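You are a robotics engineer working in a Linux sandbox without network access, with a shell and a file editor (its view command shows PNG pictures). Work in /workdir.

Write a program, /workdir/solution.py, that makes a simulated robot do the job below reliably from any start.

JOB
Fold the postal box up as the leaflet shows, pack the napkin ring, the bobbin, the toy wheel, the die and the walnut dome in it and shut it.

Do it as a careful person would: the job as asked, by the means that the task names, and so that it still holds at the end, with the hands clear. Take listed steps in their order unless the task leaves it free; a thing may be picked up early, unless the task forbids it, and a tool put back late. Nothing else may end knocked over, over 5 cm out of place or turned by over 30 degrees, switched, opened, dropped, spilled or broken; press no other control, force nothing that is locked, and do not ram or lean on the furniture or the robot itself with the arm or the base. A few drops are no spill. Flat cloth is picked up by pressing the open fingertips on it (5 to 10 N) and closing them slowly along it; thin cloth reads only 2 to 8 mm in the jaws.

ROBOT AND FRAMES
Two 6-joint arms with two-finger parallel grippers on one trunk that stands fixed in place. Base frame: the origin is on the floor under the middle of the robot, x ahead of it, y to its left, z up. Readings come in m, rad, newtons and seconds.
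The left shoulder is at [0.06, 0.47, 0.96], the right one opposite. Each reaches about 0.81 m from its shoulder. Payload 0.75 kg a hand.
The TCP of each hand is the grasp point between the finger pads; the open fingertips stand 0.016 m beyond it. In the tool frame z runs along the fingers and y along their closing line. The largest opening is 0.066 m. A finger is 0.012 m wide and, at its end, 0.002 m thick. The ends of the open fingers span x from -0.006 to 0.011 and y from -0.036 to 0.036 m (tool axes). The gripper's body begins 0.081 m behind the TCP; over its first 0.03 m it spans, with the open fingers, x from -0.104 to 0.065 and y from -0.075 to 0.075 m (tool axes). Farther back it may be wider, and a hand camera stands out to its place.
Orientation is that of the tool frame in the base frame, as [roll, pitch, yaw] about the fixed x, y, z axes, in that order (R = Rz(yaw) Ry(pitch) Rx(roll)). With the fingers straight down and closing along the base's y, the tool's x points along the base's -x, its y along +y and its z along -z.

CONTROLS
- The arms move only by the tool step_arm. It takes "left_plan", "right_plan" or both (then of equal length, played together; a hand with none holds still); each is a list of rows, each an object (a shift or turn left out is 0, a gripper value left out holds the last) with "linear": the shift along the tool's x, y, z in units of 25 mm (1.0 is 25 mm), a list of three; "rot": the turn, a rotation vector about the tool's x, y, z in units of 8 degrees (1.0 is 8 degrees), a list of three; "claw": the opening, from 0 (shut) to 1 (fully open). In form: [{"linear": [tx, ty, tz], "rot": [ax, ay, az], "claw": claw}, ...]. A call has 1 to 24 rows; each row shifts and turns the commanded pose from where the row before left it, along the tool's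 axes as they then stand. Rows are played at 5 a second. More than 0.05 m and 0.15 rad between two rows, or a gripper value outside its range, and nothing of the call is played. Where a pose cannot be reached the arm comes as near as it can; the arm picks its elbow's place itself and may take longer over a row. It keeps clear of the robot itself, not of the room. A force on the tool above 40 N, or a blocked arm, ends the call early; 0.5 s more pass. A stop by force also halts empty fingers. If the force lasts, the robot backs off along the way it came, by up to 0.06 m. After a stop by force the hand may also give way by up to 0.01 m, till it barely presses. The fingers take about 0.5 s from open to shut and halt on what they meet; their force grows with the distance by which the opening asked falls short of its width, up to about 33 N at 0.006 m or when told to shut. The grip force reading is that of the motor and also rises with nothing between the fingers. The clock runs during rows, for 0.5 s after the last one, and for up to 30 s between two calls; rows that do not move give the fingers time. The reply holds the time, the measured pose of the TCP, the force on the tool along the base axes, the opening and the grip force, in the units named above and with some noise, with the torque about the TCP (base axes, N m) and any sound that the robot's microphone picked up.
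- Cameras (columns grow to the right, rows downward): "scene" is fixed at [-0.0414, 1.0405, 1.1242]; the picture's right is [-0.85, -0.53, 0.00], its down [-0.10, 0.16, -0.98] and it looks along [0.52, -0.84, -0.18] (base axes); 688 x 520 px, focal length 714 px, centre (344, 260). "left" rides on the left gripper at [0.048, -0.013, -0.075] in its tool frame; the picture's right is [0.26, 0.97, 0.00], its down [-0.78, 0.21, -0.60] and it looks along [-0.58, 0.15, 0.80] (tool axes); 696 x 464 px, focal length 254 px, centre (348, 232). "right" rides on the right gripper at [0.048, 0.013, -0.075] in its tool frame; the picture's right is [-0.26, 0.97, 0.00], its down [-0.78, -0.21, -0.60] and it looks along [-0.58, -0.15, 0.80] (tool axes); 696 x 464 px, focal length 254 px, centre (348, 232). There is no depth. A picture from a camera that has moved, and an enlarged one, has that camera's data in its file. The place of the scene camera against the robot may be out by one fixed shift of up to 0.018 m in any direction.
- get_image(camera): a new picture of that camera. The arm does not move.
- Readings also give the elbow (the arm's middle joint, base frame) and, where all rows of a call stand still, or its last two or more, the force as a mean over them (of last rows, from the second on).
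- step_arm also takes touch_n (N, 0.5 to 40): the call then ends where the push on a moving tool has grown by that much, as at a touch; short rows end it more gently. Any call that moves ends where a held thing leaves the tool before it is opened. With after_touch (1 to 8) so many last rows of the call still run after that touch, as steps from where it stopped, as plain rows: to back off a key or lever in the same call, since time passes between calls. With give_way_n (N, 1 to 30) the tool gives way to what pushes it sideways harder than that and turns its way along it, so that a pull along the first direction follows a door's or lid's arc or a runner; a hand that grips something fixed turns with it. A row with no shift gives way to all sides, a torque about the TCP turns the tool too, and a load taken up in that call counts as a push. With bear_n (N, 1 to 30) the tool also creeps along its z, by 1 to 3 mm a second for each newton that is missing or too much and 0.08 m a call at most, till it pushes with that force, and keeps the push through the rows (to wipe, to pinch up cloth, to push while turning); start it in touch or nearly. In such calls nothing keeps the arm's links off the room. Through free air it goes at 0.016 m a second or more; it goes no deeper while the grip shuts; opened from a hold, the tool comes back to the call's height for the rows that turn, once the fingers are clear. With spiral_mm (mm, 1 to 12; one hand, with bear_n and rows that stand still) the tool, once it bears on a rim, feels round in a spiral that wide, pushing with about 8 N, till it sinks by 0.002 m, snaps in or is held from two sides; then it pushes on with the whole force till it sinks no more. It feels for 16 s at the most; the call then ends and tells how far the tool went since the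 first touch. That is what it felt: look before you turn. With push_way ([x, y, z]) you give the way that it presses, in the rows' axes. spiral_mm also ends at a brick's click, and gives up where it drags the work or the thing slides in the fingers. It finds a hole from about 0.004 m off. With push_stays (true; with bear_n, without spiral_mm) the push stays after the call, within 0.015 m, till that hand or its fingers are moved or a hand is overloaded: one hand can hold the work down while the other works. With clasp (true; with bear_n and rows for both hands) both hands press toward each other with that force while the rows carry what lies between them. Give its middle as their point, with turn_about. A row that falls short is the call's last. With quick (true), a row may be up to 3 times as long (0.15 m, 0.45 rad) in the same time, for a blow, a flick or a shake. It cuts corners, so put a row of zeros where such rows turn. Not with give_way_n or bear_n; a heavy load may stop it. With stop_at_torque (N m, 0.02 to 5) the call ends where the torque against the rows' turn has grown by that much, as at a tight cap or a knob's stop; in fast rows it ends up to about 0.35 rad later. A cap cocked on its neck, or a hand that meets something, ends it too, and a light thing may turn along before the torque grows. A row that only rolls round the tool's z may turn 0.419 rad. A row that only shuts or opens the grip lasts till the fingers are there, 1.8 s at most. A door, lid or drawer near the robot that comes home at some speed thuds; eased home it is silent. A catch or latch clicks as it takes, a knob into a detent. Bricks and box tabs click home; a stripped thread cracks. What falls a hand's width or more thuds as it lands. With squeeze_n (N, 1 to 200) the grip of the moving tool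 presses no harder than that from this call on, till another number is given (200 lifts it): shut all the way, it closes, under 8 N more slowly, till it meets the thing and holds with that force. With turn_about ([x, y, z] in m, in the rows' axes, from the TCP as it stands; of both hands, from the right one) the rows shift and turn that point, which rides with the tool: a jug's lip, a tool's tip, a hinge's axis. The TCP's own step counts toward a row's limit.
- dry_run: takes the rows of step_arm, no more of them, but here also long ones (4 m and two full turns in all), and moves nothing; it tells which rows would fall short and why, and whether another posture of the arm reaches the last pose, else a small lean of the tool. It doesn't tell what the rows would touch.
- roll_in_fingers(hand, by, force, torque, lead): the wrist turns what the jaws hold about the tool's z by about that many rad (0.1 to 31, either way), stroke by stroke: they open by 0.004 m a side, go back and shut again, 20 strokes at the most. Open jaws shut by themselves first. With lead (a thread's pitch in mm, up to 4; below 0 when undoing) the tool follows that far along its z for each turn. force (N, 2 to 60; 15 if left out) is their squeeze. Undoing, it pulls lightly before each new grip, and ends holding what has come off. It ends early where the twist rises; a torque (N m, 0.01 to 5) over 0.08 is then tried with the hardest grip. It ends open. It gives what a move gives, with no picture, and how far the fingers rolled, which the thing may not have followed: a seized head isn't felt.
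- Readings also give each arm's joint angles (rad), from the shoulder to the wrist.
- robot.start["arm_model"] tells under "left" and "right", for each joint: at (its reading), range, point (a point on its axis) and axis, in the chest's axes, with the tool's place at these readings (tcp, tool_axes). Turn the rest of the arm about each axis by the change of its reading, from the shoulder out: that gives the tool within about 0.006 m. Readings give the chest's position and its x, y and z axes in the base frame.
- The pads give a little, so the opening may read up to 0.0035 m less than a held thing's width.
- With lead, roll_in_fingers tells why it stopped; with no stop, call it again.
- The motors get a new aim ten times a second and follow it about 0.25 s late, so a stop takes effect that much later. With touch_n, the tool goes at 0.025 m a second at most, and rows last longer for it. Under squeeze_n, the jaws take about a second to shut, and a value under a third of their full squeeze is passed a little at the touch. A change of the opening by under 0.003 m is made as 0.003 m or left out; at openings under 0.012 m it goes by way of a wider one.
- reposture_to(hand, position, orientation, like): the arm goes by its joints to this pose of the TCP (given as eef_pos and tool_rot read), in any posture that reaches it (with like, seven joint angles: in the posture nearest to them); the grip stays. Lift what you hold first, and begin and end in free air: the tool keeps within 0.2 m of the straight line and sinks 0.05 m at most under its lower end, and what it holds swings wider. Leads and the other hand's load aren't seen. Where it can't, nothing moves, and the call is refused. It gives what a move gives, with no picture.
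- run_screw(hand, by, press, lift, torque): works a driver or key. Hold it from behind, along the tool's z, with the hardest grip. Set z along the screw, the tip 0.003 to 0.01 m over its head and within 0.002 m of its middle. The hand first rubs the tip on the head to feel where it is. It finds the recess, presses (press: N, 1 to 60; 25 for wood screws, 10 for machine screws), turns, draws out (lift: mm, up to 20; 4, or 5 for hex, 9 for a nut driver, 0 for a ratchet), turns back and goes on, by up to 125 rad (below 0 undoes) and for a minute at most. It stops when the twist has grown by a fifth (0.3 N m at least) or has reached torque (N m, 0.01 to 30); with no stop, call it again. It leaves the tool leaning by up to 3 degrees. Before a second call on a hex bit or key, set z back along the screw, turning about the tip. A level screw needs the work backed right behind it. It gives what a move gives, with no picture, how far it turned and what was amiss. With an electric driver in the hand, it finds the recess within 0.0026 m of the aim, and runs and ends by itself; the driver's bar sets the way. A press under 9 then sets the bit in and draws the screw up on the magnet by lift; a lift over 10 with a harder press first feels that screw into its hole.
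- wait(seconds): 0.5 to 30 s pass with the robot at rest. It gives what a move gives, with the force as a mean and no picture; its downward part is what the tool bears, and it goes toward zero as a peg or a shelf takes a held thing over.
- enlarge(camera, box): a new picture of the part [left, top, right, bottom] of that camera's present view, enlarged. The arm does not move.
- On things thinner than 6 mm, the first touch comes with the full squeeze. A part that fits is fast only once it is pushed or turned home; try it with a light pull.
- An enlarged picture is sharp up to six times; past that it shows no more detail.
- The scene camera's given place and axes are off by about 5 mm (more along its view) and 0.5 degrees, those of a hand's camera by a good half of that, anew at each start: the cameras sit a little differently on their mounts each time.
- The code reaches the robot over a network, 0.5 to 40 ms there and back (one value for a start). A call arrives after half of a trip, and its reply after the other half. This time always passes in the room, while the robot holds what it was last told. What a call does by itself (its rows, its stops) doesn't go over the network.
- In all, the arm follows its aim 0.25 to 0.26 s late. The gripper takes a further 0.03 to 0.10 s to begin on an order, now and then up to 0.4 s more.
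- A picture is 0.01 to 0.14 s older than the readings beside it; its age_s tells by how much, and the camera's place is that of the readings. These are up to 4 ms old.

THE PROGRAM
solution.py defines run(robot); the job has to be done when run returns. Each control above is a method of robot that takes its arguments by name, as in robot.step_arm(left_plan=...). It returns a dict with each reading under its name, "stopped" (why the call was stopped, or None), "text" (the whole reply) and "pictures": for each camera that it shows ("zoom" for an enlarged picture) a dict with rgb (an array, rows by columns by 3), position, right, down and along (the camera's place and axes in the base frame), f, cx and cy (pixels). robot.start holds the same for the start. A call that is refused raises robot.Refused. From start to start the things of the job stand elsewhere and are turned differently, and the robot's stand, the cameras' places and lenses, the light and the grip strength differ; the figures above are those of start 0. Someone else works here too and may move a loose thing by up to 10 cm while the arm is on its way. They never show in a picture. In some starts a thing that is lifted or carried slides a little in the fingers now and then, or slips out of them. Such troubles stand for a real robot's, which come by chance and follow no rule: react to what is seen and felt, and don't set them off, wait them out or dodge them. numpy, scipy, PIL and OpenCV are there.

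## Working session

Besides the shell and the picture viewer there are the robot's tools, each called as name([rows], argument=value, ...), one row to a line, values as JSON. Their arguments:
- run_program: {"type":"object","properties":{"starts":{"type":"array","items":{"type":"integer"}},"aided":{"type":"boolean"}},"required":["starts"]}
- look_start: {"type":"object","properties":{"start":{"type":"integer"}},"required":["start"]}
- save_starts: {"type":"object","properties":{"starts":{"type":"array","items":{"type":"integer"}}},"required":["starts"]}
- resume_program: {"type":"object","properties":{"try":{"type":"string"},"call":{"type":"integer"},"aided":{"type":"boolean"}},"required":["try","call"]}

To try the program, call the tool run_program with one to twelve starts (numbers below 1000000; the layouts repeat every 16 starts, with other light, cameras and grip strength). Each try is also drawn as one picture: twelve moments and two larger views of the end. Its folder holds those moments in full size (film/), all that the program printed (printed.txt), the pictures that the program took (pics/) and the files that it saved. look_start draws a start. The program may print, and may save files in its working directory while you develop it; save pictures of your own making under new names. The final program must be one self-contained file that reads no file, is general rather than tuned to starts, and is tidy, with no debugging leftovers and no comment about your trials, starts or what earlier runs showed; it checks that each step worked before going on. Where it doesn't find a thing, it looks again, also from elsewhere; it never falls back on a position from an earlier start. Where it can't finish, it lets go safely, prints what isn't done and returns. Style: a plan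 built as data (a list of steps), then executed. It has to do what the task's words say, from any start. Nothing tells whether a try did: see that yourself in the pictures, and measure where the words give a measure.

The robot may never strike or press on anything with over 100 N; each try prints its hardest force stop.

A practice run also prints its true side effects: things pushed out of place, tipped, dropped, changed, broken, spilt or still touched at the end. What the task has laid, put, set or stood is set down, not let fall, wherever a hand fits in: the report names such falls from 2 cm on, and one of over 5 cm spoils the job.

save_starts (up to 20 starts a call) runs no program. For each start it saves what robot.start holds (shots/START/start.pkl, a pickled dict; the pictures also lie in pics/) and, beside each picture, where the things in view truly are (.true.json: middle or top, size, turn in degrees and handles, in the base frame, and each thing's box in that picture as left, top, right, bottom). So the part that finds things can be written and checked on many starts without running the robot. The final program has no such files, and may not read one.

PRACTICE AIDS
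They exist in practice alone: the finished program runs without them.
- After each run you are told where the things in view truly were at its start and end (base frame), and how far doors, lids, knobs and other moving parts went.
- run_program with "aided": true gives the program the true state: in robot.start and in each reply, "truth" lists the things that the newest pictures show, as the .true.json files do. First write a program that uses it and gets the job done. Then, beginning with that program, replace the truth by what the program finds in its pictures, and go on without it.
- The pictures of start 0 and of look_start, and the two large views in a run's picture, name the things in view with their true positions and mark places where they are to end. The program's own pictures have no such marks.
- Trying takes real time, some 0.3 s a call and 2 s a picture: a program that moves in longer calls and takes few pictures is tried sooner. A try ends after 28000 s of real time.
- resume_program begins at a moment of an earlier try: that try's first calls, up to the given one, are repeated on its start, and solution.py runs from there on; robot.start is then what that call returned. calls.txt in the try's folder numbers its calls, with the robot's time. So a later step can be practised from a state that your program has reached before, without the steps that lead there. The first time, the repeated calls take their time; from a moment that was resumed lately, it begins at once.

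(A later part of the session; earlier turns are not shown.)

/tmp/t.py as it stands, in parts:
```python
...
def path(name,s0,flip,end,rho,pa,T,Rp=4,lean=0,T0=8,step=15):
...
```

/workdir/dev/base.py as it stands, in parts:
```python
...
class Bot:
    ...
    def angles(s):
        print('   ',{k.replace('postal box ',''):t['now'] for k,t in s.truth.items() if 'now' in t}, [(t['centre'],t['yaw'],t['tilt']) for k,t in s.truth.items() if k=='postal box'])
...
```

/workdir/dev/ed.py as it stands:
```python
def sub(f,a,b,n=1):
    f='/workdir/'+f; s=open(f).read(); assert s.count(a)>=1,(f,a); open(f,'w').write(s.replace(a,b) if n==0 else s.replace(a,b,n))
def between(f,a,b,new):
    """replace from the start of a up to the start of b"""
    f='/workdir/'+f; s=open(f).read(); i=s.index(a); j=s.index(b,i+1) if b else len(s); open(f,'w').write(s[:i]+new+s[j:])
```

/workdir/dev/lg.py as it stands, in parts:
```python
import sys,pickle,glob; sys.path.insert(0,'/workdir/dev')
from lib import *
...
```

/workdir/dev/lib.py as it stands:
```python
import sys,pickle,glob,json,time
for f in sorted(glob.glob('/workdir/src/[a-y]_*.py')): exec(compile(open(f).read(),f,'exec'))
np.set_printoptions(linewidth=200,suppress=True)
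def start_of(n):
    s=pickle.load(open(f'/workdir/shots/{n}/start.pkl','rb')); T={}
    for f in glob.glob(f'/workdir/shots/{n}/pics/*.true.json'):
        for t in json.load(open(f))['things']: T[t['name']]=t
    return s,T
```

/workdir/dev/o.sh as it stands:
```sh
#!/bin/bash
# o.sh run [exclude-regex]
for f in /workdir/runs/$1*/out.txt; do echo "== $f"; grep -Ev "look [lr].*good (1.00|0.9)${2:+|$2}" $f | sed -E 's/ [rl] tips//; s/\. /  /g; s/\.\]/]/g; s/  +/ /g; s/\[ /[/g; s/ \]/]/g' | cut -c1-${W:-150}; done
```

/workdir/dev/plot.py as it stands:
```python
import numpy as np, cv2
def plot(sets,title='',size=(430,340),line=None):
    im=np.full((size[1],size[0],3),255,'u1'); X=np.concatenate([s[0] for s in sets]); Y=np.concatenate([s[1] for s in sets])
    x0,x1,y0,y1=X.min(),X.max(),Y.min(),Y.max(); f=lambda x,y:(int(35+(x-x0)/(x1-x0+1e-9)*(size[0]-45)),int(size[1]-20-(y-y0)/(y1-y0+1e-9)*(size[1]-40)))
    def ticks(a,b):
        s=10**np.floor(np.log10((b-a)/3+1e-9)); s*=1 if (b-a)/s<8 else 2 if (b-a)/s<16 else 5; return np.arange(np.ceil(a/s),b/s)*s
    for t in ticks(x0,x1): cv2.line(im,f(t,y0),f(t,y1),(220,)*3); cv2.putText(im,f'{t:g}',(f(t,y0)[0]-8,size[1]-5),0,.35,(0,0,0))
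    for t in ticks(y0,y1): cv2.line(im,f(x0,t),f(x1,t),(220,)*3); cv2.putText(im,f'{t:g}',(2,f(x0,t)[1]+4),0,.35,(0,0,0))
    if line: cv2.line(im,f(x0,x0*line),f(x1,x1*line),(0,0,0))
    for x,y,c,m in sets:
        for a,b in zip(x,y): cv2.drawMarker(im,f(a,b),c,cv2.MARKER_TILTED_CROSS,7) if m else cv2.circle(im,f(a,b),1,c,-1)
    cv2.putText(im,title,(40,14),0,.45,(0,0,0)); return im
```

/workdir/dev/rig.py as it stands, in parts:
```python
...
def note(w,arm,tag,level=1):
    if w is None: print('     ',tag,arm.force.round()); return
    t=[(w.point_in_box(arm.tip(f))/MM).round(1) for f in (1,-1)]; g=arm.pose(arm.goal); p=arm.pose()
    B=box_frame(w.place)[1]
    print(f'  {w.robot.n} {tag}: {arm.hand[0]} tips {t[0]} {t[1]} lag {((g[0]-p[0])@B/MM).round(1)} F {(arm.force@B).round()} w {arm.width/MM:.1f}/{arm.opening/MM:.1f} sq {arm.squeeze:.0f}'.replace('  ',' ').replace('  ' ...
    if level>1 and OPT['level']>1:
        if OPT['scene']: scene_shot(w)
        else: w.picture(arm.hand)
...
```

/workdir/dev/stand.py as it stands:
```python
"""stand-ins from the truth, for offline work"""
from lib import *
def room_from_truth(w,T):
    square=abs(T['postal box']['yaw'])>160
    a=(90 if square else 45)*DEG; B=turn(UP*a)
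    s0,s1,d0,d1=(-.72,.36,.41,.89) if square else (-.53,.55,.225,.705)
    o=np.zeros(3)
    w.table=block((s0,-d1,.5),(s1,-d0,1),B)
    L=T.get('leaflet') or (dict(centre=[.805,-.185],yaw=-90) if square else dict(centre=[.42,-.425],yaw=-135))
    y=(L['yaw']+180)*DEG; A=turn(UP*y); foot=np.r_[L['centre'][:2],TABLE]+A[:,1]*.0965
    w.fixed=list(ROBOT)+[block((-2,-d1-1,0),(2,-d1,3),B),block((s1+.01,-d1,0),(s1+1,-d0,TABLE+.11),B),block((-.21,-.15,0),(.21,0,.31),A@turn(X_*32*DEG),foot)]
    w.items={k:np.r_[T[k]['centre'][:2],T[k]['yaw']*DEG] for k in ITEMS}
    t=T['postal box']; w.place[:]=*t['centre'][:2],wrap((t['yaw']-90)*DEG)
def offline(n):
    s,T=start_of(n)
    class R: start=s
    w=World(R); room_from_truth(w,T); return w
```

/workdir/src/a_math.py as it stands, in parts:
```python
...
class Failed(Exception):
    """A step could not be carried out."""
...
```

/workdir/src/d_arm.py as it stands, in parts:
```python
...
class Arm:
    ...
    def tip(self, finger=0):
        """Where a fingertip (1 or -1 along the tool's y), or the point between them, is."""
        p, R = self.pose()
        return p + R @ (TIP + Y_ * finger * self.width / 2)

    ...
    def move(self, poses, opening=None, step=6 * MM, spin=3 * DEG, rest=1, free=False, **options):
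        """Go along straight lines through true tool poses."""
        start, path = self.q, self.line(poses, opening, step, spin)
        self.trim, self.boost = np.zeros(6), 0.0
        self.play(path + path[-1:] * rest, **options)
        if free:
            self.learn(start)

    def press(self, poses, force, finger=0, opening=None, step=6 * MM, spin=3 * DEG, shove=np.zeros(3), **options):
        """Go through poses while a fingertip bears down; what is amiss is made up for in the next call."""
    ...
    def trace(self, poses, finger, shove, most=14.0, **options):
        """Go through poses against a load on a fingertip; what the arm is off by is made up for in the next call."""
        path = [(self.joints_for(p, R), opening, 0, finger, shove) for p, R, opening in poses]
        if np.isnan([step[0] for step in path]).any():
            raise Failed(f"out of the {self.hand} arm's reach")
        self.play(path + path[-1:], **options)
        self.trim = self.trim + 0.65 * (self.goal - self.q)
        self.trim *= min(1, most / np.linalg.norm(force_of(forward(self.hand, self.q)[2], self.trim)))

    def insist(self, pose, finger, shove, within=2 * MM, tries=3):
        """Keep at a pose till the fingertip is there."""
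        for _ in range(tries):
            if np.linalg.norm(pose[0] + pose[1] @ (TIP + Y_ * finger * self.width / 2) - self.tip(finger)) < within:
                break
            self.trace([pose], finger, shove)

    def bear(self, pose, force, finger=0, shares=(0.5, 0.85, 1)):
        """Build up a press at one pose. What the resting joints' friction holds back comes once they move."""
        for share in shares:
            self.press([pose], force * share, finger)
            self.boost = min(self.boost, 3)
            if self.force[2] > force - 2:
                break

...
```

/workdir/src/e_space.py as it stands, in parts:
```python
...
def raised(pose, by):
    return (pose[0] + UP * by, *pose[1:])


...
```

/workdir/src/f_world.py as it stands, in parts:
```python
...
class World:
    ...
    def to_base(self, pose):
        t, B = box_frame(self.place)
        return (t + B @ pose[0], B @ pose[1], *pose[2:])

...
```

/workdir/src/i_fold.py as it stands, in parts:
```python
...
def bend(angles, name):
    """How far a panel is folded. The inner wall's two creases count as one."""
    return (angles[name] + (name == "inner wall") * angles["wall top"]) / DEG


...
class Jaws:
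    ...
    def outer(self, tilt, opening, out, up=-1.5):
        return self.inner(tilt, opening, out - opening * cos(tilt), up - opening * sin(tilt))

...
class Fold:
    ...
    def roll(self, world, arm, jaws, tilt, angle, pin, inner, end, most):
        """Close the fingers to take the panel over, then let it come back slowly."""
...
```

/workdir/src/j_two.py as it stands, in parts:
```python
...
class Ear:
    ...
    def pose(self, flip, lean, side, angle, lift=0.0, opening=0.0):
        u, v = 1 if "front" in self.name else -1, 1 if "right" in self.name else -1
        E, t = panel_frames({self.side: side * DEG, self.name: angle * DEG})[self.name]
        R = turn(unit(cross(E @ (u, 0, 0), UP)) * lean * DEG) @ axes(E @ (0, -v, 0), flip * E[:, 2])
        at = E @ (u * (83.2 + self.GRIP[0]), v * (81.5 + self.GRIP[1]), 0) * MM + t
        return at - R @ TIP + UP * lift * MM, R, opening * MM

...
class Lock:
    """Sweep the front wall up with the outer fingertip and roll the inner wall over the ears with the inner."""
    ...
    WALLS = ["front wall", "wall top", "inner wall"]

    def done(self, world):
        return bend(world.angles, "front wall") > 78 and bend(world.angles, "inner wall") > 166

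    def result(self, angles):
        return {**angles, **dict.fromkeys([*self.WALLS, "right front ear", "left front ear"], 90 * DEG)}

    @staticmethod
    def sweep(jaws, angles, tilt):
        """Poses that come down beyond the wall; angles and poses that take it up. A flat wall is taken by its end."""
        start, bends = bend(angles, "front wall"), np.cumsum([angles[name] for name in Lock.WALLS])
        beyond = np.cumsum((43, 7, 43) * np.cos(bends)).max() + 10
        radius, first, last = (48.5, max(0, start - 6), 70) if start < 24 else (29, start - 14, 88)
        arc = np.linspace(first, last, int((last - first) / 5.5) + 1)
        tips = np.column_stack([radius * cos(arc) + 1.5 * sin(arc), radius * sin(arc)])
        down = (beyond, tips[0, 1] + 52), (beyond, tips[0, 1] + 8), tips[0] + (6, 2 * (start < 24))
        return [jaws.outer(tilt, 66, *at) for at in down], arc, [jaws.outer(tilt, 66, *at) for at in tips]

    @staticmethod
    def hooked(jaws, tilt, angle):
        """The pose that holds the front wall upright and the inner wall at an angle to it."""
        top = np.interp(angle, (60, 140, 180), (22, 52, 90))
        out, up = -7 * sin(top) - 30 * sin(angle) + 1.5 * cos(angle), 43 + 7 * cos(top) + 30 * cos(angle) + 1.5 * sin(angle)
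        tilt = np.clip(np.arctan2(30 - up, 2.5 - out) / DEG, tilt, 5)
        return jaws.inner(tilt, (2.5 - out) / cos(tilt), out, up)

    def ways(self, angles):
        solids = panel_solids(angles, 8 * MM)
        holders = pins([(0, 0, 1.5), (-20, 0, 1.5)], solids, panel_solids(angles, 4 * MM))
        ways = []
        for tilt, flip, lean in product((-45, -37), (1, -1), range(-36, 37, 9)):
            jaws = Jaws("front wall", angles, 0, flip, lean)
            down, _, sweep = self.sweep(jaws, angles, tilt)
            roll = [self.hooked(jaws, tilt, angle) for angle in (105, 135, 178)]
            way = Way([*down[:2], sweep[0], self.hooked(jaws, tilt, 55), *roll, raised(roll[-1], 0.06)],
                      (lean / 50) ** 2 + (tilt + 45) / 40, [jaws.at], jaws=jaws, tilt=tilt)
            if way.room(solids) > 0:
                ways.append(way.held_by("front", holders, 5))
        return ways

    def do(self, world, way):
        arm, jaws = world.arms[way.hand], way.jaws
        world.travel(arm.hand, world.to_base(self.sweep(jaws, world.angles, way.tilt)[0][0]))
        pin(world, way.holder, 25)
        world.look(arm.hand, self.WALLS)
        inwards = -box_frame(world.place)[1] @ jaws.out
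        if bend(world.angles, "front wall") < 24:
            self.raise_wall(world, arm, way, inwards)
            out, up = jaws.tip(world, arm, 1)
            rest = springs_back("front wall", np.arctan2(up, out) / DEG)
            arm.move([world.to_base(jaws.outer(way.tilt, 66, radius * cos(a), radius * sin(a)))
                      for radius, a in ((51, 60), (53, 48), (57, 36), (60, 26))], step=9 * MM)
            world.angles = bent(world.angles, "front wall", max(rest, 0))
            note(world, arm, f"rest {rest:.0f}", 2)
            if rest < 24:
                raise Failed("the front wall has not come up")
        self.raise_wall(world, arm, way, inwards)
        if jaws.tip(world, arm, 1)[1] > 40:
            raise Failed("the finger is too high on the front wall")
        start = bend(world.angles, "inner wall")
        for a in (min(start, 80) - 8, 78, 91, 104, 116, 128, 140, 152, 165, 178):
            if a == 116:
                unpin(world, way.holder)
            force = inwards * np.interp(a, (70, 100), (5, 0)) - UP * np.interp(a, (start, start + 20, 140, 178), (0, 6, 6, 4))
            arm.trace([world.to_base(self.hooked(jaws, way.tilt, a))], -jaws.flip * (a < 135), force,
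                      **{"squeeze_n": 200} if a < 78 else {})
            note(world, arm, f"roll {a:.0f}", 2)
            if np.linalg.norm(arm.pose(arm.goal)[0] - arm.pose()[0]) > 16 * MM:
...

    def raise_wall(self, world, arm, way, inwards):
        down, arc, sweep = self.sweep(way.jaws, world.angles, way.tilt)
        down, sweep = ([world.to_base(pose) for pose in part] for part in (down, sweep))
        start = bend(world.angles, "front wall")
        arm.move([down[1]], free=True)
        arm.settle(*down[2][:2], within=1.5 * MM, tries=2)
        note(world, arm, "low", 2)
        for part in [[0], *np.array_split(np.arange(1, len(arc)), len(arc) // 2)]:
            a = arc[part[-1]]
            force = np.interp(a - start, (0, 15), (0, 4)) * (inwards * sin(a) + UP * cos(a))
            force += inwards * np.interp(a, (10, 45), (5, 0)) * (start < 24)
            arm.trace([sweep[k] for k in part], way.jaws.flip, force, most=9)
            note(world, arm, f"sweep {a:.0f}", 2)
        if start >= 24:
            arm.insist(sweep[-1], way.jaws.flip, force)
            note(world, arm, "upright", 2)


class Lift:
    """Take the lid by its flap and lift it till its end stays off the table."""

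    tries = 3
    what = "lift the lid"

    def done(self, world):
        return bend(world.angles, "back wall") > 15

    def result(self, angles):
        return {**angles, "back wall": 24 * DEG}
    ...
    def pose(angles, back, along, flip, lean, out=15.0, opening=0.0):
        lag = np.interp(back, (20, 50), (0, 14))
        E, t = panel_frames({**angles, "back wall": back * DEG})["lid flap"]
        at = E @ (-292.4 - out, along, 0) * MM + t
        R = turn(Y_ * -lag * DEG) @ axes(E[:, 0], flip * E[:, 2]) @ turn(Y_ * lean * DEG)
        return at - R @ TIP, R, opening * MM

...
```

```bash
cd /workdir; python - <<'E'
import sys; sys.path.insert(0,'/workdir/dev')
from ed import *
f='src/j_two.py'
between(f,'    @staticmethod\n    def sweep(jaws','    @staticmethod\n    def hooked','''    @staticmethod
    def approach(jaws, angles, tilt):
        """Poses that come down beyond the wall, and slide the outer fingertip along the table till it is under it."""
        beyond = np.cumsum((43, 7, 43) * np.cos(np.cumsum([angles[name] for name in Lock.WALLS]))).max() + 10
        near = 56 if bend(angles, "front wall") < 20 else 38
        return [jaws.outer(tilt, 66, *at) for at in ((beyond, 55), (max(beyond, near), 10), (near, 4), (near, 0), (27, 0))]

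    @staticmethod
    def swept(jaws, tilt, angle):
        return jaws.outer(tilt, 66, 28 * cos(angle) + 1.5 * sin(angle), 28 * sin(angle))

''')
sub(f,'np.arctan2(30 - up, 2.5 - out)','np.arctan2(28 - up, 2.5 - out)')
between(f,'            down, _, sweep = self.sweep','                      (lean / 50)','''            down, roll = self.approach(jaws, angles, tilt), [self.hooked(jaws, tilt, a) for a in (55, 105, 135, 178)]
            way = Way([*down[:2], down[-1], *roll, raised(roll[-1], 0.06)],
''')
sub(f,'self.sweep(jaws, world.angles, way.tilt)[0][0]','self.approach(jaws, world.angles, way.tilt)[0]')
between(f,'        if bend(world.angles, "front wall") < 24:','        start = bend(world.angles, "inner wall")','''        self.raise_wall(world, arm, way, inwards)
''')
between(f,'    def raise_wall','class Lift','''    def raise_wall(self, world, arm, way, inwards):
        jaws = way.jaws
        _, beyond, near, down, under = map(world.to_base, self.approach(jaws, world.angles, way.tilt))
        arm.move([beyond], free=True)
        arm.move([near], free=True)
        arm.bear(down, 7, jaws.flip, (1, 1))
        note(world, arm, "low", 2)
        flat = bend(world.angles, "front wall") < 20
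        for share in (0.3, 0.65, 1, 1, 1):
            arm.press([(down[0] + (under[0] - down[0]) * share, *down[1:])], 6, jaws.flip, shove=inwards * (3 + 3 * flat))
            note(world, arm, "wedge", 2)
            out = jaws.tip(world, arm, 1)[0]
            if out < 31 or (arm.pose(arm.goal)[0] - arm.pose()[0]) @ inwards > 14 * MM:
                break
        if out > 35:
            raise Failed("the finger does not get under the front wall")
        arm.trim = np.zeros(6)
        for arc in ((8, 16, 24, 32, 40), (48, 55, 62, 68), (74, 79, 83), (86,)):
            force = 7 * (inwards * sin(arc[-1]) + UP * cos(arc[-1]))
            arm.trace([world.to_base(self.swept(jaws, way.tilt, a)) for a in arc], jaws.flip, force, most=9)
            note(world, arm, f"sweep {arc[-1]:.0f}", 2)
        arm.insist(world.to_base(self.swept(jaws, way.tilt, 87)), jaws.flip, force)
        note(world, arm, "upright", 2)
        if jaws.tip(world, arm, 1)[1] > 38:
            raise Failed("the finger is too high on the front wall")


''')
sub('src/d_arm.py','self.trim + 0.65 * (self.goal','self.trim + 0.5 * (self.goal')
E
```

```text
(no output)
```

resume_program(try="071_start3", call=489, aided=true)

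```text
start 3: the program ran to its end; ended at 995 s after 69 calls; force stops 0; side effects: none; picture: runs/075_start3/film.png
truly, at the start (base frame, m): postal box middle [0.255, -0.203, 0.741], turned 140.0 degrees; napkin ring middle [0.468, 0.046, 0.754], turned -119.0 degrees; postal box inside top [0.254, -0.204, 0.743], turned 140.0 degrees; bobbin middle [0.523, 0.001, 0.756], turned -124.0 degrees; toy wheel middle [0.474, -0.061, 0.75], turned -117.0 degrees; die middle [0.605, -0.07, 0.755], turned -96.0 degrees; walnut dome middle [0.562, -0.12, 0.754], turned -128.0 degrees; leaflet middle [0.421, -0.423, 0.873], turned -136.0 degrees; postal box left side middle [0.334, -0.269, 0.741], turned to 0.0 degrees (shut 90.0, open 0.0); postal box left back ear middle [0.265, -0.352, 0.741], turned to 0.0 degrees (shut 90.0, open 0.0); postal box left front ear middle [0.405, -0.184, 0.741], turned to -0.0 degrees (shut 90.0, open 0.0); postal box right front ear middle [0.247, -0.052, 0.741], turned to -0.0 degrees (shut 90.0, open 0.0); postal box inner wall middle [0.356, -0.082, 0.741], turned to 0.0 degrees (shut 90.0, open 0.0); postal box wall top middle [0.34, -0.101, 0.741], turned to 0.0 degrees (shut 90.0, open 0.0); postal box back wall middle [0.185, -0.286, 0.741], turned to -0.0 degrees (shut 90.0, open 0.0); postal box left lid wing middle [0.189, -0.427, 0.741], turned to 0.0 degrees (shut 90.0, open 0.0)
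truly, at the end (base frame, m): postal box middle [0.319, -0.153, 0.742], turned 133.0 degrees; napkin ring middle [0.598, 0.047, 0.754], turned -134.0 degrees; postal box inside top [0.318, -0.154, 0.743], turned 133.0 degrees; bobbin middle [0.684, -0.182, 0.756], turned 161.0 degrees; toy wheel middle [0.578, -0.185, 0.75], turned -132.0 degrees; die middle [0.605, -0.07, 0.755], turned -96.0 degrees; walnut dome middle [0.627, -0.126, 0.754], turned -129.0 degrees; postal box inner wall middle [0.39, -0.087, 0.793], turned to 70.0 degrees (shut 90.0, open 0.0); postal box wall top middle [0.403, -0.074, 0.778], turned to 27.7 degrees (shut 90.0, open 0.0); postal box right front ear middle [0.344, -0.053, 0.765], turned to 84.1 degrees (shut 90.0, open 0.0); postal box front wall middle [0.392, -0.084, 0.758], turned to 51.2 degrees (shut 90.0, open 0.0); postal box left front ear middle [0.421, -0.135, 0.765], turned to 82.9 degrees (shut 90.0, open 0.0); postal box right side middle [0.263, -0.092, 0.763], turned to 86.2 degrees (shut 90.0, open 0.0); postal box left side middle [0.377, -0.214, 0.763], turned to 84.7 degrees (shut 90.0, open 0.0); postal box right back ear middle [0.215, -0.17, 0.764], turned to 80.0 degrees (shut 90.0, open 0.0); postal box left back ear middle [0.297, -0.255, 0.765], turned to 81.8 degrees (shut 90.0, open 0.0)
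truly, parts that move: postal box left side turns from 90 (shut) to 0 (open) degrees: 0 at the start, 0 to 84.7 on the way, 84.7 at the end; postal box left back ear turns from 90 (shut) to 0 (open) degrees: 0 at the start, 0 to 81.9 on the way, 81.8 at the end; postal box left front ear turns from 90 (shut) to 0 (open) degrees: -0 at the start, -0 to 92.7 on the way, 82.9 at the end; postal box right front ear turns from 90 (shut) to 0 (open) degrees: -0 at the start, -0 to 92.9 on the way, 84.1 at the end; postal box inner wall turns from 90 (shut) to 0 (open) degrees: 0 at the start, 0 to 122.3 on the way, 70 at the end; postal box wall top turns from 90 (shut) to 0 (open) degrees: 0 at the start, 0 to 57.4 on the way, 27.7 at the end; postal box back wall turns from 90 (shut) to 0 (open) degrees: -0 at the start, -0.1 to 3.3 on the way, -0.1 at the end; postal box left lid wing turns from 90 (shut) to 0 (open) degrees: 0 at the start, 0 to 0 on the way, 0 at the end
```

```bash
cd /workdir; W=170 dev/o.sh 075 'zzzz' | head -80
```

```text
== /workdir/runs/075_start3/out.txt
MARK 489 0s 0s [12] lock the front wall
 route from [0.109 0.336] 44 -> here left cost 0.29 score 1.02 {'tilt': -45} (1, -27)
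 494 look r n 101 good 0.71 dx [1.8 -0.1 0.6] err [2 -5.7] -0.9 
 500 pin: [-23.3 1.2 0.7] [-20 -0.7 1.5] lag [1.6 -0.3 1.4] F [-6 1 24] w 3.9/4.0 sq 1
 501 look l n 116 good 0.74 dx [0.3 -0.9 0.6] err [1.9 -5.8] -0.8 {'front wall': (0, 0), 'wall top': (22, 22), 'inner wall': (42, 42)}
 504 low: [143.5 0.8 1.6] [97.3 0.5 47.8] lag [-1 -0.7 0.8] F [2 8 10] w 65.3/66.0 sq 0
 506 wedge: [130.7 0.8 1.6] [84.1 1.1 48.3] lag [3.2 -0.9 0.6] F [5 7 5] w 66.0/66.0 sq 0
 T 507 {front wall: 6}
 508 wedge: [126.6 -0.7 1.5] [80 -1 48.2] lag [-2.8 0.9 0.7] F [8 8 5] w 66.0/66.0 sq 0
 T 509 {front wall: 10}
 510 wedge: [119.4 -2.7 1.6] [72.8 -3.2 48.3] lag [-5.7 2.8 0.6] F [10 2 8] w 66.0/66.0 sq 0
 T 511 {front wall: 15}
 512 wedge: [119.4 -2.9 1.5] [72.8 -3.3 48.2] lag [-5.7 2.9 0.7] F [11 0 11] w 66.0/66.0 sq 0
 514 wedge: [119.3 -2.8 1.5] [72.5 -3.5 48] lag [-5.4 2.9 0.8] F [13 1 10] w 66.0/66.0 sq 0
 516 sweep 40: [106.5 1.6 17.5] [60.3 1.5 64.6] lag [2.3 -1.5 2.5] F [3 -3 -6] w 66.0/66.0 sq 0
 T 517 {front wall: 44, right side: 82}
 518 sweep 68: [95.5 2 24.7] [48.8 2 71.3] lag [3.1 -1.9 3.4] F [5 -1 -5] w 66.0/66.0 sq 0
 T 519 {front wall: 73, right front ear: 86, left front ear: 86, right side: 80}
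 520 sweep 83: [88.4 2 27] [41.7 2 73.7] lag [3.2 -1.9 2.9] F [5 1 -5] w 66.0/66.0 sq 0
 T 521 {front wall: 90, right front ear: 91, left front ear: 91}
 522 sweep 86: [87.8 0.8 27.7] [41 0.6 74.2] lag [2.4 -0.6 2.5] F [5 -1 -5] w 66.0/66.0 sq 0
 T 523 {front wall: 91, right front ear: 93, left front ear: 93}
 526 upright: [87.9 0.2 28.9] [41.1 0.3 75.4] lag [1.9 -0.2 1.3] F [5 -3 -5] w 66.0/66.0 sq 0
 528 roll 56: [87.1 0.9 44.9] [57.8 1.5 74.2] lag [2.1 -1.2 -4.3] F [1 -8 -2] w 41.4/41.1 sq 1
 530 roll 78: [91.7 0.5 35.8] [56.9 0.7 64.9] lag [-2.6 -0.7 -5.7] F [3 5 2] w 45.3/45.3 sq 0
 T 531 {wall top: 25, inner wall: 48, front wall: 85, right front ear: 88, left front ear: 88}
 532 roll 91: [94.3 0.6 28.8] [57.6 0 50.4] lag [-4.8 -0.3 1.4] F [1 3 0] w 42.6/42.4 sq 1
 T 533 {wall top: 34, inner wall: 66, front wall: 82}
 534 roll 104: [94.2 -1.2 29.8] [57.4 -1.5 44.8] lag [-4.7 1.2 0.3] F [1 4 3] w 39.8/39.2 sq 1
 T 535 {inner wall: 75, right side: 81}
 537 roll 116: [92.6 0.4 25.6] [56.8 -0.2 34.1] lag [-2.9 -0.1 4.4] F [1 5 5] w 36.8/35.9 sq 1
 T 538 {wall top: 40, inner wall: 85, front wall: 86, right front ear: 89, left front ear: 89, right side: 83}
 539 roll 128: [90.9 0.4 28.4] [57.9 0.1 30.8] lag [-1.2 -0.2 1.8] F [-0 2 3] w 33.1/32.3 sq 0
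 T 540 {inner wall: 89, front wall: 87, right side: 84}
 541 roll 140: [90.5 0.2 29.8] [63.2 -0.3 27.6] lag [-1.9 0.1 0] F [3 8 5] w 27.4/28.6 sq 4
 T 542 {inner wall: 101, front wall: 89, right front ear: 90, left front ear: 90}
 STOP 543 stopped in row 2 (left hand): the held thing left the tool; the commanded pose is now the measured one
 544 roll 152: [89.2 -3.2 31.4] [64.9 -3.1 29.1] lag [0.1 3 -6.6] F [4 6 2] w 24.4/24.3 sq 2
 T 545 {wall top: 38, inner wall: 108, right front ear: 89, left front ear: 89, right side: 86}
 STOP 546 stopped in row 2 (left hand): the held thing left the tool; the commanded pose is now the measured one
 547 roll 165: [87.2 -4.4 26.2] [68.4 -4.3 24.6] lag [2.1 4.1 -6.2] F [-0 1 4] w 18.9/18.6 sq 2
 T 548 {inner wall: 120, front wall: 90, right front ear: 90, left front ear: 90, right side: 87, box: (0.312, -0.156, 43.0, 0)}
 549 roll 178: [85.5 -4.1 24] [72.4 -4 22.9] lag [4.2 3.7 -7.4] F [-4 -5 7] w 13.1/12.1 sq 6
 T 550 {wall top: 47, inner wall: 122, front wall: 91}
 551 squeezed: [84.8 -3.9 22.6] [76.3 -3.8 21.9] lag [2.5 3.6 -6.2] F [-2 -6 7] w 8.5/0.0 sq 30
 T 552 {wall top: 57}
 T 556 {inner wall: 70, wall top: 28, right front ear: 84, right side: 86, left side: 85, front wall: 51, box: (0.319, -0.153, 43.0, 0)}
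 SYNC place
 doubt 13.7 556 look l n 52 good 0.58 dx [1.8 8.2 -0] err [2.5 -6.5] -0.9 {'front wall': (52, 51), 'wall top': (29, 28), 'inner wall': (71, 70)}
Traceback (most recent call last):
 File "/workdir/dev/rig.py", line 101, in go
 OPT['step']=k; OPT['level']=levels.get(k,1); mark(w,k,plan[k].what); carry_out(w,P,plan[k:])
 ~~~~~~~~~^^^^^^^^^^^^^^
 File "/workdir/src/m_run.py", line 42, in carry_out
 raise Failed(f"could not {step.what}")
lib.Failed: could not lock the front wall
```

```bash
cd /workdir; cat > solution.py <<'E'
import sys; sys.path.insert(0,'/workdir/dev')
from rig import *
def run(robot):
    sys.stdout=open('out.txt','w',buffering=1)
    r=robot.start
    def show(r):
        t={x['name'][11:]:round(x['now']) for x in robot.get_image(camera='left')['truth'] if 'now' in x and 'wall' in x['name']}
        print(np.round(r['left_eef_pos'],4),r['left_force'],r['left_grip_width'],r['left_finger_force'],t,r['stopped'],[l for l in r['text'].split('\n') if re.search('(?i)sound|click|heard',l)])
    for k in range(9):
        R=Rotation.from_euler('xyz',r['left_tool_rot']).as_matrix()
        r=robot.step_arm(left_plan=[{'linear':(R.T@[0,0,-.005]/.025).tolist()}]*2); show(r)
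        if r['left_force'][2]>32 or r['stopped']: break
    r=robot.step_arm(left_plan=[{'linear':(R.T@[0,0,.02]/.025).tolist()}]*2); show(r)
    r=robot.step_arm(left_plan=[{'linear':[0,0,0],'claw':.4}]*2); show(r)
    r=robot.step_arm(left_plan=[{'linear':(R.T@[0,0,.03]/.025).tolist()}]*3); show(r)
E
```

```text
(no output)
```

resume_program(try="075_start3", call=551, aided=true)

```text
start 3: the program ran to its end; ended at 991 s after 18 calls; force stops 0; side effects: post box front is still touched; post box inner is still touched; picture: runs/076_start3/film.png
truly, at the start (base frame, m): postal box middle [0.255, -0.203, 0.741], turned 140.0 degrees; napkin ring middle [0.468, 0.046, 0.754], turned -119.0 degrees; postal box inside top [0.254, -0.204, 0.743], turned 140.0 degrees; bobbin middle [0.523, 0.001, 0.756], turned -124.0 degrees; toy wheel middle [0.474, -0.061, 0.75], turned -117.0 degrees; die middle [0.605, -0.07, 0.755], turned -96.0 degrees; walnut dome middle [0.562, -0.12, 0.754], turned -128.0 degrees; leaflet middle [0.421, -0.423, 0.873], turned -136.0 degrees; postal box left side middle [0.334, -0.269, 0.741], turned to 0.0 degrees (shut 90.0, open 0.0); postal box left back ear middle [0.265, -0.352, 0.741], turned to 0.0 degrees (shut 90.0, open 0.0); postal box left front ear middle [0.405, -0.184, 0.741], turned to -0.0 degrees (shut 90.0, open 0.0); postal box right front ear middle [0.247, -0.052, 0.741], turned to -0.0 degrees (shut 90.0, open 0.0); postal box inner wall middle [0.356, -0.082, 0.741], turned to 0.0 degrees (shut 90.0, open 0.0); postal box wall top middle [0.34, -0.101, 0.741], turned to 0.0 degrees (shut 90.0, open 0.0); postal box back wall middle [0.185, -0.286, 0.741], turned to -0.0 degrees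 (shut 90.0, open 0.0); postal box left lid wing middle [0.189, -0.427, 0.741], turned to 0.0 degrees (shut 90.0, open 0.0)
truly, at the end (base frame, m): postal box middle [0.321, -0.149, 0.779], turned 133.0 degrees; napkin ring middle [0.598, 0.047, 0.754], turned -134.0 degrees; postal box inside top [0.319, -0.151, 0.78], turned 133.0 degrees; bobbin middle [0.684, -0.182, 0.756], turned 161.0 degrees; toy wheel middle [0.578, -0.185, 0.75], turned -132.0 degrees; die middle [0.605, -0.07, 0.755], turned -96.0 degrees; walnut dome middle [0.627, -0.126, 0.754], turned -129.0 degrees; postal box inner wall middle [0.37, -0.102, 0.819], turned to 108.2 degrees (shut 90.0, open 0.0); postal box front wall middle [0.381, -0.092, 0.813], turned to 88.0 degrees (shut 90.0, open 0.0); postal box wall top middle [0.377, -0.095, 0.837], turned to 44.6 degrees (shut 90.0, open 0.0); postal box left front ear middle [0.416, -0.135, 0.814], turned to 89.4 degrees (shut 90.0, open 0.0); postal box back wall middle [0.243, -0.223, 0.764], turned to 1.1 degrees (shut 90.0, open 0.0); postal box left back ear middle [0.296, -0.253, 0.789], turned to 81.8 degrees (shut 90.0, open 0.0); postal box right back ear middle [0.215, -0.168, 0.788], turned to 80.0 degrees (shut 90.0, open 0.0); postal box right side middle [0.262, -0.091, 0.8], turned to 87.6 degrees (shut 90.0, open 0.0); postal box left side middle [0.375, -0.211, 0.801], turned to 87.6 degrees (shut 90.0, open 0.0)
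truly, parts that move: postal box left side turns from 90 (shut) to 0 (open) degrees: 0 at the start, 0 to 87.6 on the way, 87.6 at the end; postal box left back ear turns from 90 (shut) to 0 (open) degrees: 0 at the start, 0 to 81.9 on the way, 81.8 at the end; postal box left front ear turns from 90 (shut) to 0 (open) degrees: -0 at the start, -0 to 92.7 on the way, 89.4 at the end; postal box right front ear turns from 90 (shut) to 0 (open) degrees: -0 at the start, -0 to 92.9 on the way, 89.4 at the end; postal box inner wall turns from 90 (shut) to 0 (open) degrees: 0 at the start, 0 to 122.3 on the way, 108.2 at the end; postal box wall top turns from 90 (shut) to 0 (open) degrees: 0 at the start, 0 to 60.3 on the way, 44.6 at the end; postal box back wall turns from 90 (shut) to 0 (open) degrees: -0 at the start, -0 to 1.1 on the way, 1.1 at the end; postal box left lid wing turns from 90 (shut) to 0 (open) degrees: 0 at the start, 0 to 0 on the way, 0 at the end
```

```bash
cd /workdir; cat runs/076*/out.txt
```

```text
[ 0.3698 -0.1     0.7784] [-1.1, 1.8, 10.4] 0.0085 29.5 {'wall top': 58, 'inner wall': 121, 'front wall': 91, 'back wall': 0} None []
[ 0.3712 -0.1027  0.778 ] [-2.8, 3.7, 16.0] 0.0085 30.0 {'wall top': 59, 'inner wall': 120, 'front wall': 91, 'back wall': 0} None []
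[ 0.3727 -0.105   0.7777] [-5.4, 10.9, 20.6] 0.0085 29.6 {'wall top': 59, 'inner wall': 120, 'front wall': 91, 'back wall': 0} None []
[ 0.3741 -0.1078  0.7775] [-7.3, 13.2, 24.9] 0.0085 29.7 {'wall top': 60, 'inner wall': 120, 'front wall': 91, 'back wall': 0} None []
[ 0.3758 -0.111   0.7775] [-7.8, 13.5, 28.8] 0.0085 29.2 {'wall top': 60, 'inner wall': 120, 'front wall': 91, 'back wall': 0} None []
[ 0.3776 -0.1141  0.7759] [-10.0, 17.2, 32.4] 0.0085 30.0 {'wall top': 60, 'inner wall': 119, 'front wall': 91, 'back wall': 0} None []
[ 0.3743 -0.1085  0.7757] [4.3, -8.8, 11.8] 0.0085 29.6 {'wall top': 60, 'inner wall': 119, 'front wall': 91, 'back wall': 0} None []
[ 0.3705 -0.1004  0.7609] [1.7, -3.5, 5.4] 0.0267 0.9 {'inner wall': 106, 'front wall': 88, 'wall top': 47, 'back wall': 0} None []
[ 0.3701 -0.0954  0.8101] [0.8, -2.1, -3.2] 0.026 2.6 {'inner wall': 108, 'front wall': 88, 'wall top': 45, 'back wall': 1} None []
```

```bash
cd /workdir; cat src/e_space.py; sed -n 1,110p src/l_plan.py
```

```text
# ---------------------------------------------------------------- room for the arms
# A solid is (centre, axes, half sizes, radius of its upright corners).

HAND_BLOCKS = [((-20, 20), (-75, 75), (88, 125)),               # x, y and distance from the fingertips, mm: rail,
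               ((20, 65), (-25, 25), (88, 125)),                # hand camera,
               ((-75, -20), (-35, 35), (100, 130)),             # bracket,
               ((-120, -75), (-30, 30), (110, 155)),            # its end
               ((-35, 35), (-35, 35), (125, 216))]              # and wrist


def block(low, high, R=np.eye(3), origin=np.zeros(3), corner=0.0):
    low, high = np.array(low, float), np.array(high, float)
    return origin + R @ (low + high) / 2, R, np.abs(high - low) / 2, corner


def hand_points(step):
    grids = [np.meshgrid(*[np.linspace(a, b, int(np.ceil((b - a) / step)) + 1) for a, b in spans])
             for spans in HAND_BLOCKS]
    return (np.vstack([np.stack(g, -1).reshape(-1, 3) for g in grids]) * [1, 1, -1] + [0, 0, 16]) * MM


BODY, CORNERS = hand_points(22), hand_points(76)
FINGERS = np.array([(x, s * y, 16 - h) for s in (1, -1) for h in range(0, 89, 8)
                    for x in (max(-21, -2 - 0.36 * h), 2.7, min(18, 7.6 + 0.2 * h))
                    for y in (0.1 * h + 0.01, min(25, 2.7 + 0.43 * h))]) * MM
FINGER_CORNERS = [72 * s + 6 * h + k for s in (0, 1) for h in (0, 2, 4, 6, 8, 11) for k in (1, 5)]
ROBOT = [block((-0.3, -0.61, 0.78), (0.178, 0.61, 0.84))]
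ROBOT += [block((-0.03, y - 0.09, 0.84), (0.15, y + 0.09, 0.93), corner=0.09) for y in (0.47, -0.47)]


def placed(pts, p, R):
    """Points of the tool frame at each of many tool poses."""
    return p[..., None, :] + pts @ np.swapaxes(R, -1, -2)


def fingers_at(p, R, opening):
    return placed(FINGERS + np.sign(FINGERS) * Y_ * np.asarray(opening)[..., None, None] / 2, p, R)


def distance(pts, solids):
    """How far each point is from the nearest solid; below 0 inside one."""
    flat = np.ascontiguousarray(pts.reshape(-1, 3).T, "f4")
    least = np.ones(flat.shape[1], "f4")
    for centre, R, half, corner in solids:
        edge = np.float32(half - [corner, corner, 0])[:, None]
        x, y, z = np.abs(np.float32(R.T) @ flat - np.float32(centre @ R)[:, None]) - edge
        across = np.maximum(x, y)
        if corner:
            across = np.hypot(np.maximum(x, 0), np.maximum(y, 0)) + np.minimum(across, 0) - corner
        least = np.minimum(least, np.maximum(across, z))
    return least.reshape(pts.shape[:-1])


def hand_solids(p, R, opening):
    fingers = ((-21, 18), (-opening / MM / 2 - 22, opening / MM / 2 + 22), (30, 88))
    tips = ((-12, 13), (-opening / MM / 2 - 12, opening / MM / 2 + 12), (0, 30))
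    return [block(*((np.array(spans).T * [1, 1, -1] + [0, 0, 16]) * MM), R, p)
            for spans in [*HAND_BLOCKS, fingers, tips]]


def panel_solids(angles, thick, skip=()):
    """The panels that stand off the table, in the box frame."""
    solids = []
    for name, (R, t) in panel_frames(angles).items():
        poly = PANELS[name]["poly"]
        if name not in skip and (poly @ R[2, :2] + t[2]).max() > 6 * MM:
            solids.append(block((*poly.min(0), -thick), (*poly.max(0), thick), R, t))
    return solids


def link_points(hand, q, p, R):
    """Points along the middle of the forearm and the upper arm."""
    waist, lift = q[..., 0] * (-1 if hand == "left" else 1), q[..., 1]
    out = 0.06 * np.cos(lift) + 0.3 * np.sin(lift)
    elbow = np.stack([out * np.cos(waist), out * np.sin(waist), 0.3 * np.cos(lift) - 0.06 * np.sin(lift)], -1)
    wrist = p - 0.2 * R[..., 2] - shoulder(hand)
    pts = [elbow + (wrist - elbow) * t for t in np.linspace(0, 1, 7)] + [elbow * 0.8, elbow * 0.6]
    return shoulder(hand) + np.stack(pts, -2)


def joint_margin(q):
    """How far a run of postures stays from the joints' ends and from where the arm is straight, rad."""
    low, high = np.array([-2.9, -1.6, 0.42, -2.9, 0.22, -2.95]), np.array([2.9, 1.15, 2.9, 2.9, 2.1, 2.95])
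    margin = (np.minimum(q - low, high - q) * [1, 2, 1, 1, 1, 1]).min((-1, -2))
    leap = np.abs(np.diff(q, axis=-2)).max((-1, -2), initial=0)
    return np.where(leap < 2.2, np.nan_to_num(margin, nan=-1), -1)


def tool_at(at, along, closing, finger=0, opening=0.0):
    """The pose (p, R, opening) that puts a fingertip, or the point between the tips, at a place."""
    R = axes(np.array(along, float), np.array(closing, float))
    return np.array(at, float) - R @ (TIP + Y_ * finger * opening / 2), R, opening


def level(angle):
    return np.array([np.cos(angle), np.sin(angle), 0.0])


def leaning(angle, towards):
    """The direction of the fingers when the hand leans by an angle towards a level direction."""
    return -UP * np.cos(angle) - towards * np.sin(angle)


def raised(pose, by):
    return (pose[0] + UP * by, *pose[1:])


class Way:
    """One way to do a step: the poses that the hand passes (box frame), its cost and its own figures."""

    def __init__(self, poses, cost, support=(), **figures):
        self.cost = cost
        self.support = np.array(support, float).reshape(-1, 3)  # points that need the table under them
        self.p, self.R, self.opening = (np.array(part) for part in zip(*poses))
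        self.role = None                                        # which hand it is for: "left", "front" and so on
        self.holders = None                                     # for two hands: those of the other's ways that suit
        self.body = placed(BODY, self.p, self.R)
        self.fingers = fingers_at(self.p, self.R, self.opening)
        self.outline = np.vstack([*placed(CORNERS, self.p, self.R), *self.fingers[:, FINGER_CORNERS]])
        self.last = np.vstack([self.body[-1, ::3], self.fingers[-1, FINGER_CORNERS]])
        self.__dict__.update(figures)

    def pose(self, k):
        return self.p[k], self.R[k], self.opening[k]

    def room(self, solids, for_fingers=()):
        """The least gap of the hand's body to the table and to solids, and of its fingers to others."""
        return min(self.body[..., 2].min() - 8 * MM, distance(self.body, solids).min(),
                   distance(self.fingers, for_fingers).min())

    def held_by(self, role, holders, upto=None):
        """Make this a way for two hands, with those holders that its first poses keep clear of."""
        mine = [solid for k in range(len(self.p[:upto])) for solid in hand_solids(*self.pose(k))]
        theirs = np.array([holder.last for holder in holders])
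        near = cKDTree(self.p[:upto] - 0.1 * self.R[:upto, :, 2]).query(theirs[:, ::4])[0].min(1) < 0.19
        near[near] = distance(theirs[near], mine).min(1, initial=1) < 12 * MM
        self.role, self.holders, self.all_holders = role, np.flatnonzero(~near), holders
        return self


# ---------------------------------------------------------------- where the box has to lie for each step

ENOUGH = 0.15                                                   # the least score at which a way is taken


def fitness(way, hand, places, world, solids):
    """How well a hand can go a way with the box at each place; 1 is ample room in the joints and all round."""
    t, B = box_frame(places)
    fit = np.full(len(places), -1.0)
    wrists = placed(way.p - 0.2 * way.R[..., 2], t, B) - shoulder(hand)
    i = np.flatnonzero((wrists ** 2).sum(2).max(1) < 0.602 ** 2)
    if len(i):
        p, R = placed(way.p, t[i], B[i]), B[i, None] @ way.R
        q = inverse(hand, p, R)
        fit[i] = np.minimum(joint_margin(q) / 0.12, -distance(placed(way.support, t[i], B[i]), [world.table]).max(1) / 0.012)
        p, R, q, i = (part[fit[i] > 0] for part in (p, R, q, i))
    if len(i):
        gaps = np.minimum(distance(placed(way.outline, t[i], B[i]), solids).min(1),
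                          distance(link_points(hand, q, p, R), solids).min((1, 2)) - 0.035)
        fit[i] = np.minimum(fit[i], gaps / 0.015)
    return np.minimum(fit, 1.3) - way.cost


def best_ways(ways, places, world, solids):
    """For each place the best score, and the numbers of that way, of its hand and of its holder."""
    front = int(level(world.place[2]) @ (shoulder("right") - shoulder("left")) > 0)
    best, choice, holding_scores = np.full(len(places), -1.0), np.zeros((len(places), 3), int), {}
    for k in np.argsort([way.cost for way in ways]):
        way = ways[k]
        for h in {None: (0, 1), "left": (0,), "right": (1,), "front": (front,), "back": (1 - front,)}[way.role]:
            i = np.flatnonzero(best < 1.3 - way.cost)
            score, holder = fitness(way, HANDS[h], places[i], world, solids), np.zeros(len(i), int)
            if way.holders is not None:
                if not len(way.holders):
                    continue
                if h not in holding_scores:
                    holding_scores[h] = np.array([fitness(other, HANDS[1 - h], places, world, solids)
                                                  for other in way.all_holders])
                scores = holding_scores[h][way.holders][:, i]
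                score, holder = np.minimum(score, scores.max(0)) + 0.01 * score, way.holders[scores.argmax(0)]
            better = score > best[i]
            best[i[better]] = score[better]
            choice[i[better]] = np.column_stack([0 * holder + k, 0 * holder + h, holder])[better]
    return best, choice


def chosen(ways, choice):
    way = ways[choice[0]]
    way.hand = HANDS[choice[1]]
    if way.holders is not None:
        way.holder = way.all_holders[choice[2]]
        way.holder.hand = HANDS[1 - choice[1]]
    return way


def card_points(angles):
    """Points along the card's cut edges and over its panels, box frame."""
    frames = panel_frames(angles)
    grid = np.array(list(product(np.arange(-320, 180, 30), np.arange(-120, 121, 30)))) * MM
    return np.vstack([place_edges(frames, UP, slice(None, None, 5))[0]] + [
        grid[inside(PANELS[name]["poly"], grid)] @ R[:, :2].T + t for name, (R, t) in frames.items()])


def lying(stages, places, world):
    """How well the card lies at each place, at all these angles: clear of what stands round it, its base on the table."""
    t, B = box_frame(places)
    base = np.c_[PANELS["base"]["poly"], np.zeros(4)]
    pts = np.unique(np.vstack([card_points(angles) for angles in stages]).round(4), axis=0)
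    return np.minimum(distance(placed(pts, t, B), world.fixed).min(1) / 0.012,
                      -distance(placed(base, t, B), [world.table]).max(1) / 0.01)


def stages_of(step, angles):
    """The card's angles before a step, half way and after it."""
    after = step.result(angles)
    return [angles, {name: (angles[name] + after[name]) / 2 for name in angles}, after]


def low_points(angles, ways=()):
    """Where the card and the hands come as low as the things stand, box frame."""
    pts = np.vstack([card_points(angles), *(way.outline for way in ways)])
    return pts[pts[:, 2] < 0.042]


class Planner:
    """Chooses a place of the box for each step, gets it there, and clears the things out of its way."""

    def __init__(self, world):
        self.world, self.known, self.tables, self.reaches = world, {}, {}, {}
        self.passed_on = set()
        centre, axes_of, half, _ = world.table

        def grid(margin, *steps):
            spans = (np.arange(margin - size, size - margin, step) for size, step in zip(half, steps))
            return centre[:2] + np.array(list(product(*spans))) @ axes_of[:2, :2].T

        square = np.arctan2(*axes_of[1::-1, 0])
        square += np.pi * (abs(wrap(square - world.place[2])) > np.pi / 2)
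        headings = {round(wrap(square + a * DEG - world.place[2]) / (4 * DEG)) for a in (-10, 0, 10)} | {0}
        places = np.array([(*spot, world.place[2] + k * 4 * DEG) for spot in grid(0.08, 0.02, 0.012) for k in headings])
        near = np.min([np.linalg.norm(places[:, :2] - shoulder(hand)[:2], axis=1) for hand in HANDS], 0) < 0.7
        self.places = places[near & (lying([dict.fromkeys(NAMES[1:], 90 * DEG)], places, world) > 0.5)]
        spots = grid(0.04, 0.02, 0.02)
        free = distance(np.c_[spots, np.full(len(spots), TABLE + 0.045)], world.fixed) > 0.045
        self.spots = spots[free & (np.linalg.norm(spots - world.place[:2] - 0.25 * level(square)[:2], axis=1) < 0.45)]

    def ways(self, step, angles):
        key = step, getattr(step, "direct", None), *(round(a / (6 * DEG)) for a in angles.values())
```

```bash
cd /workdir; sed -n 110,310p src/l_plan.py | grep -n "holder\|choice" | cut -c1-170; grep -n "holder" src/k_items.py src/m_run.py dev/dry.py | cut -c1-150
```

```text
7:        """The step's ways, with the best score and the choice among them at each place."""
9:        score, choice = np.full(len(lies), -1.0), np.zeros((len(lies), 3), int)
10:        score[lies > 0], choice[lies > 0] = best_ways(ways, places[lies > 0], self.world, self.world.fixed)
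11:        return ways, np.minimum(score, lies), choice
13:    def room_left(self, ways, choice, angles, places, names):
18:        for k in np.unique(choice[:, 0]):
19:            pts, i = ways[k].outline[ways[k].outline[:, 2] < 0.042, :2], choice[:, 0] == k
36:            planned, ways, score, choice = self.tables[key]
37:            here = self.scores(step, planned if stages else angles, places[:1], 0.5) if stay else (ways, [-1], choice[:1])
38:            score, choice, stay = np.r_[here[1], score], np.vstack([here[2], choice]), here[1][0] > ENOUGH
41:            gaps = np.vstack([self.room_left(w, choice[k], angles, places[k], names) + slack
48:            stages.append((i, total.argmin(1), cost, (here[0], ways), choice, angles))
53:        for i, before, cost, ways, choice, angles in stages[::-1]:
54:            route.insert(0, (places[i[k]], ways[int(i[k] > 0)], choice[i[k]], angles, cost[k]))
62:        for place, ways, choice, angles, _ in route:
63:            pts.append(placed(low_points(angles, [ways[choice[0]]]), *box_frame(place)))
90:            choice = merit[k] > 0 and best[0] < 0.5 and transport(world, name, options, self.spots[k])
91:            if choice:
92:                world.items[name] = np.r_[self.spots[k], choice[4]]
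93:                best = max(best, (min(choice[0], onward()), k), key=lambda option: option[0])
186:            place, ways, choice, _, cost = route[0]
200:                return chosen(ways, choice)
src/k_items.py:164:                                holders=np.arange(len(counter)), all_holders=counter))
```

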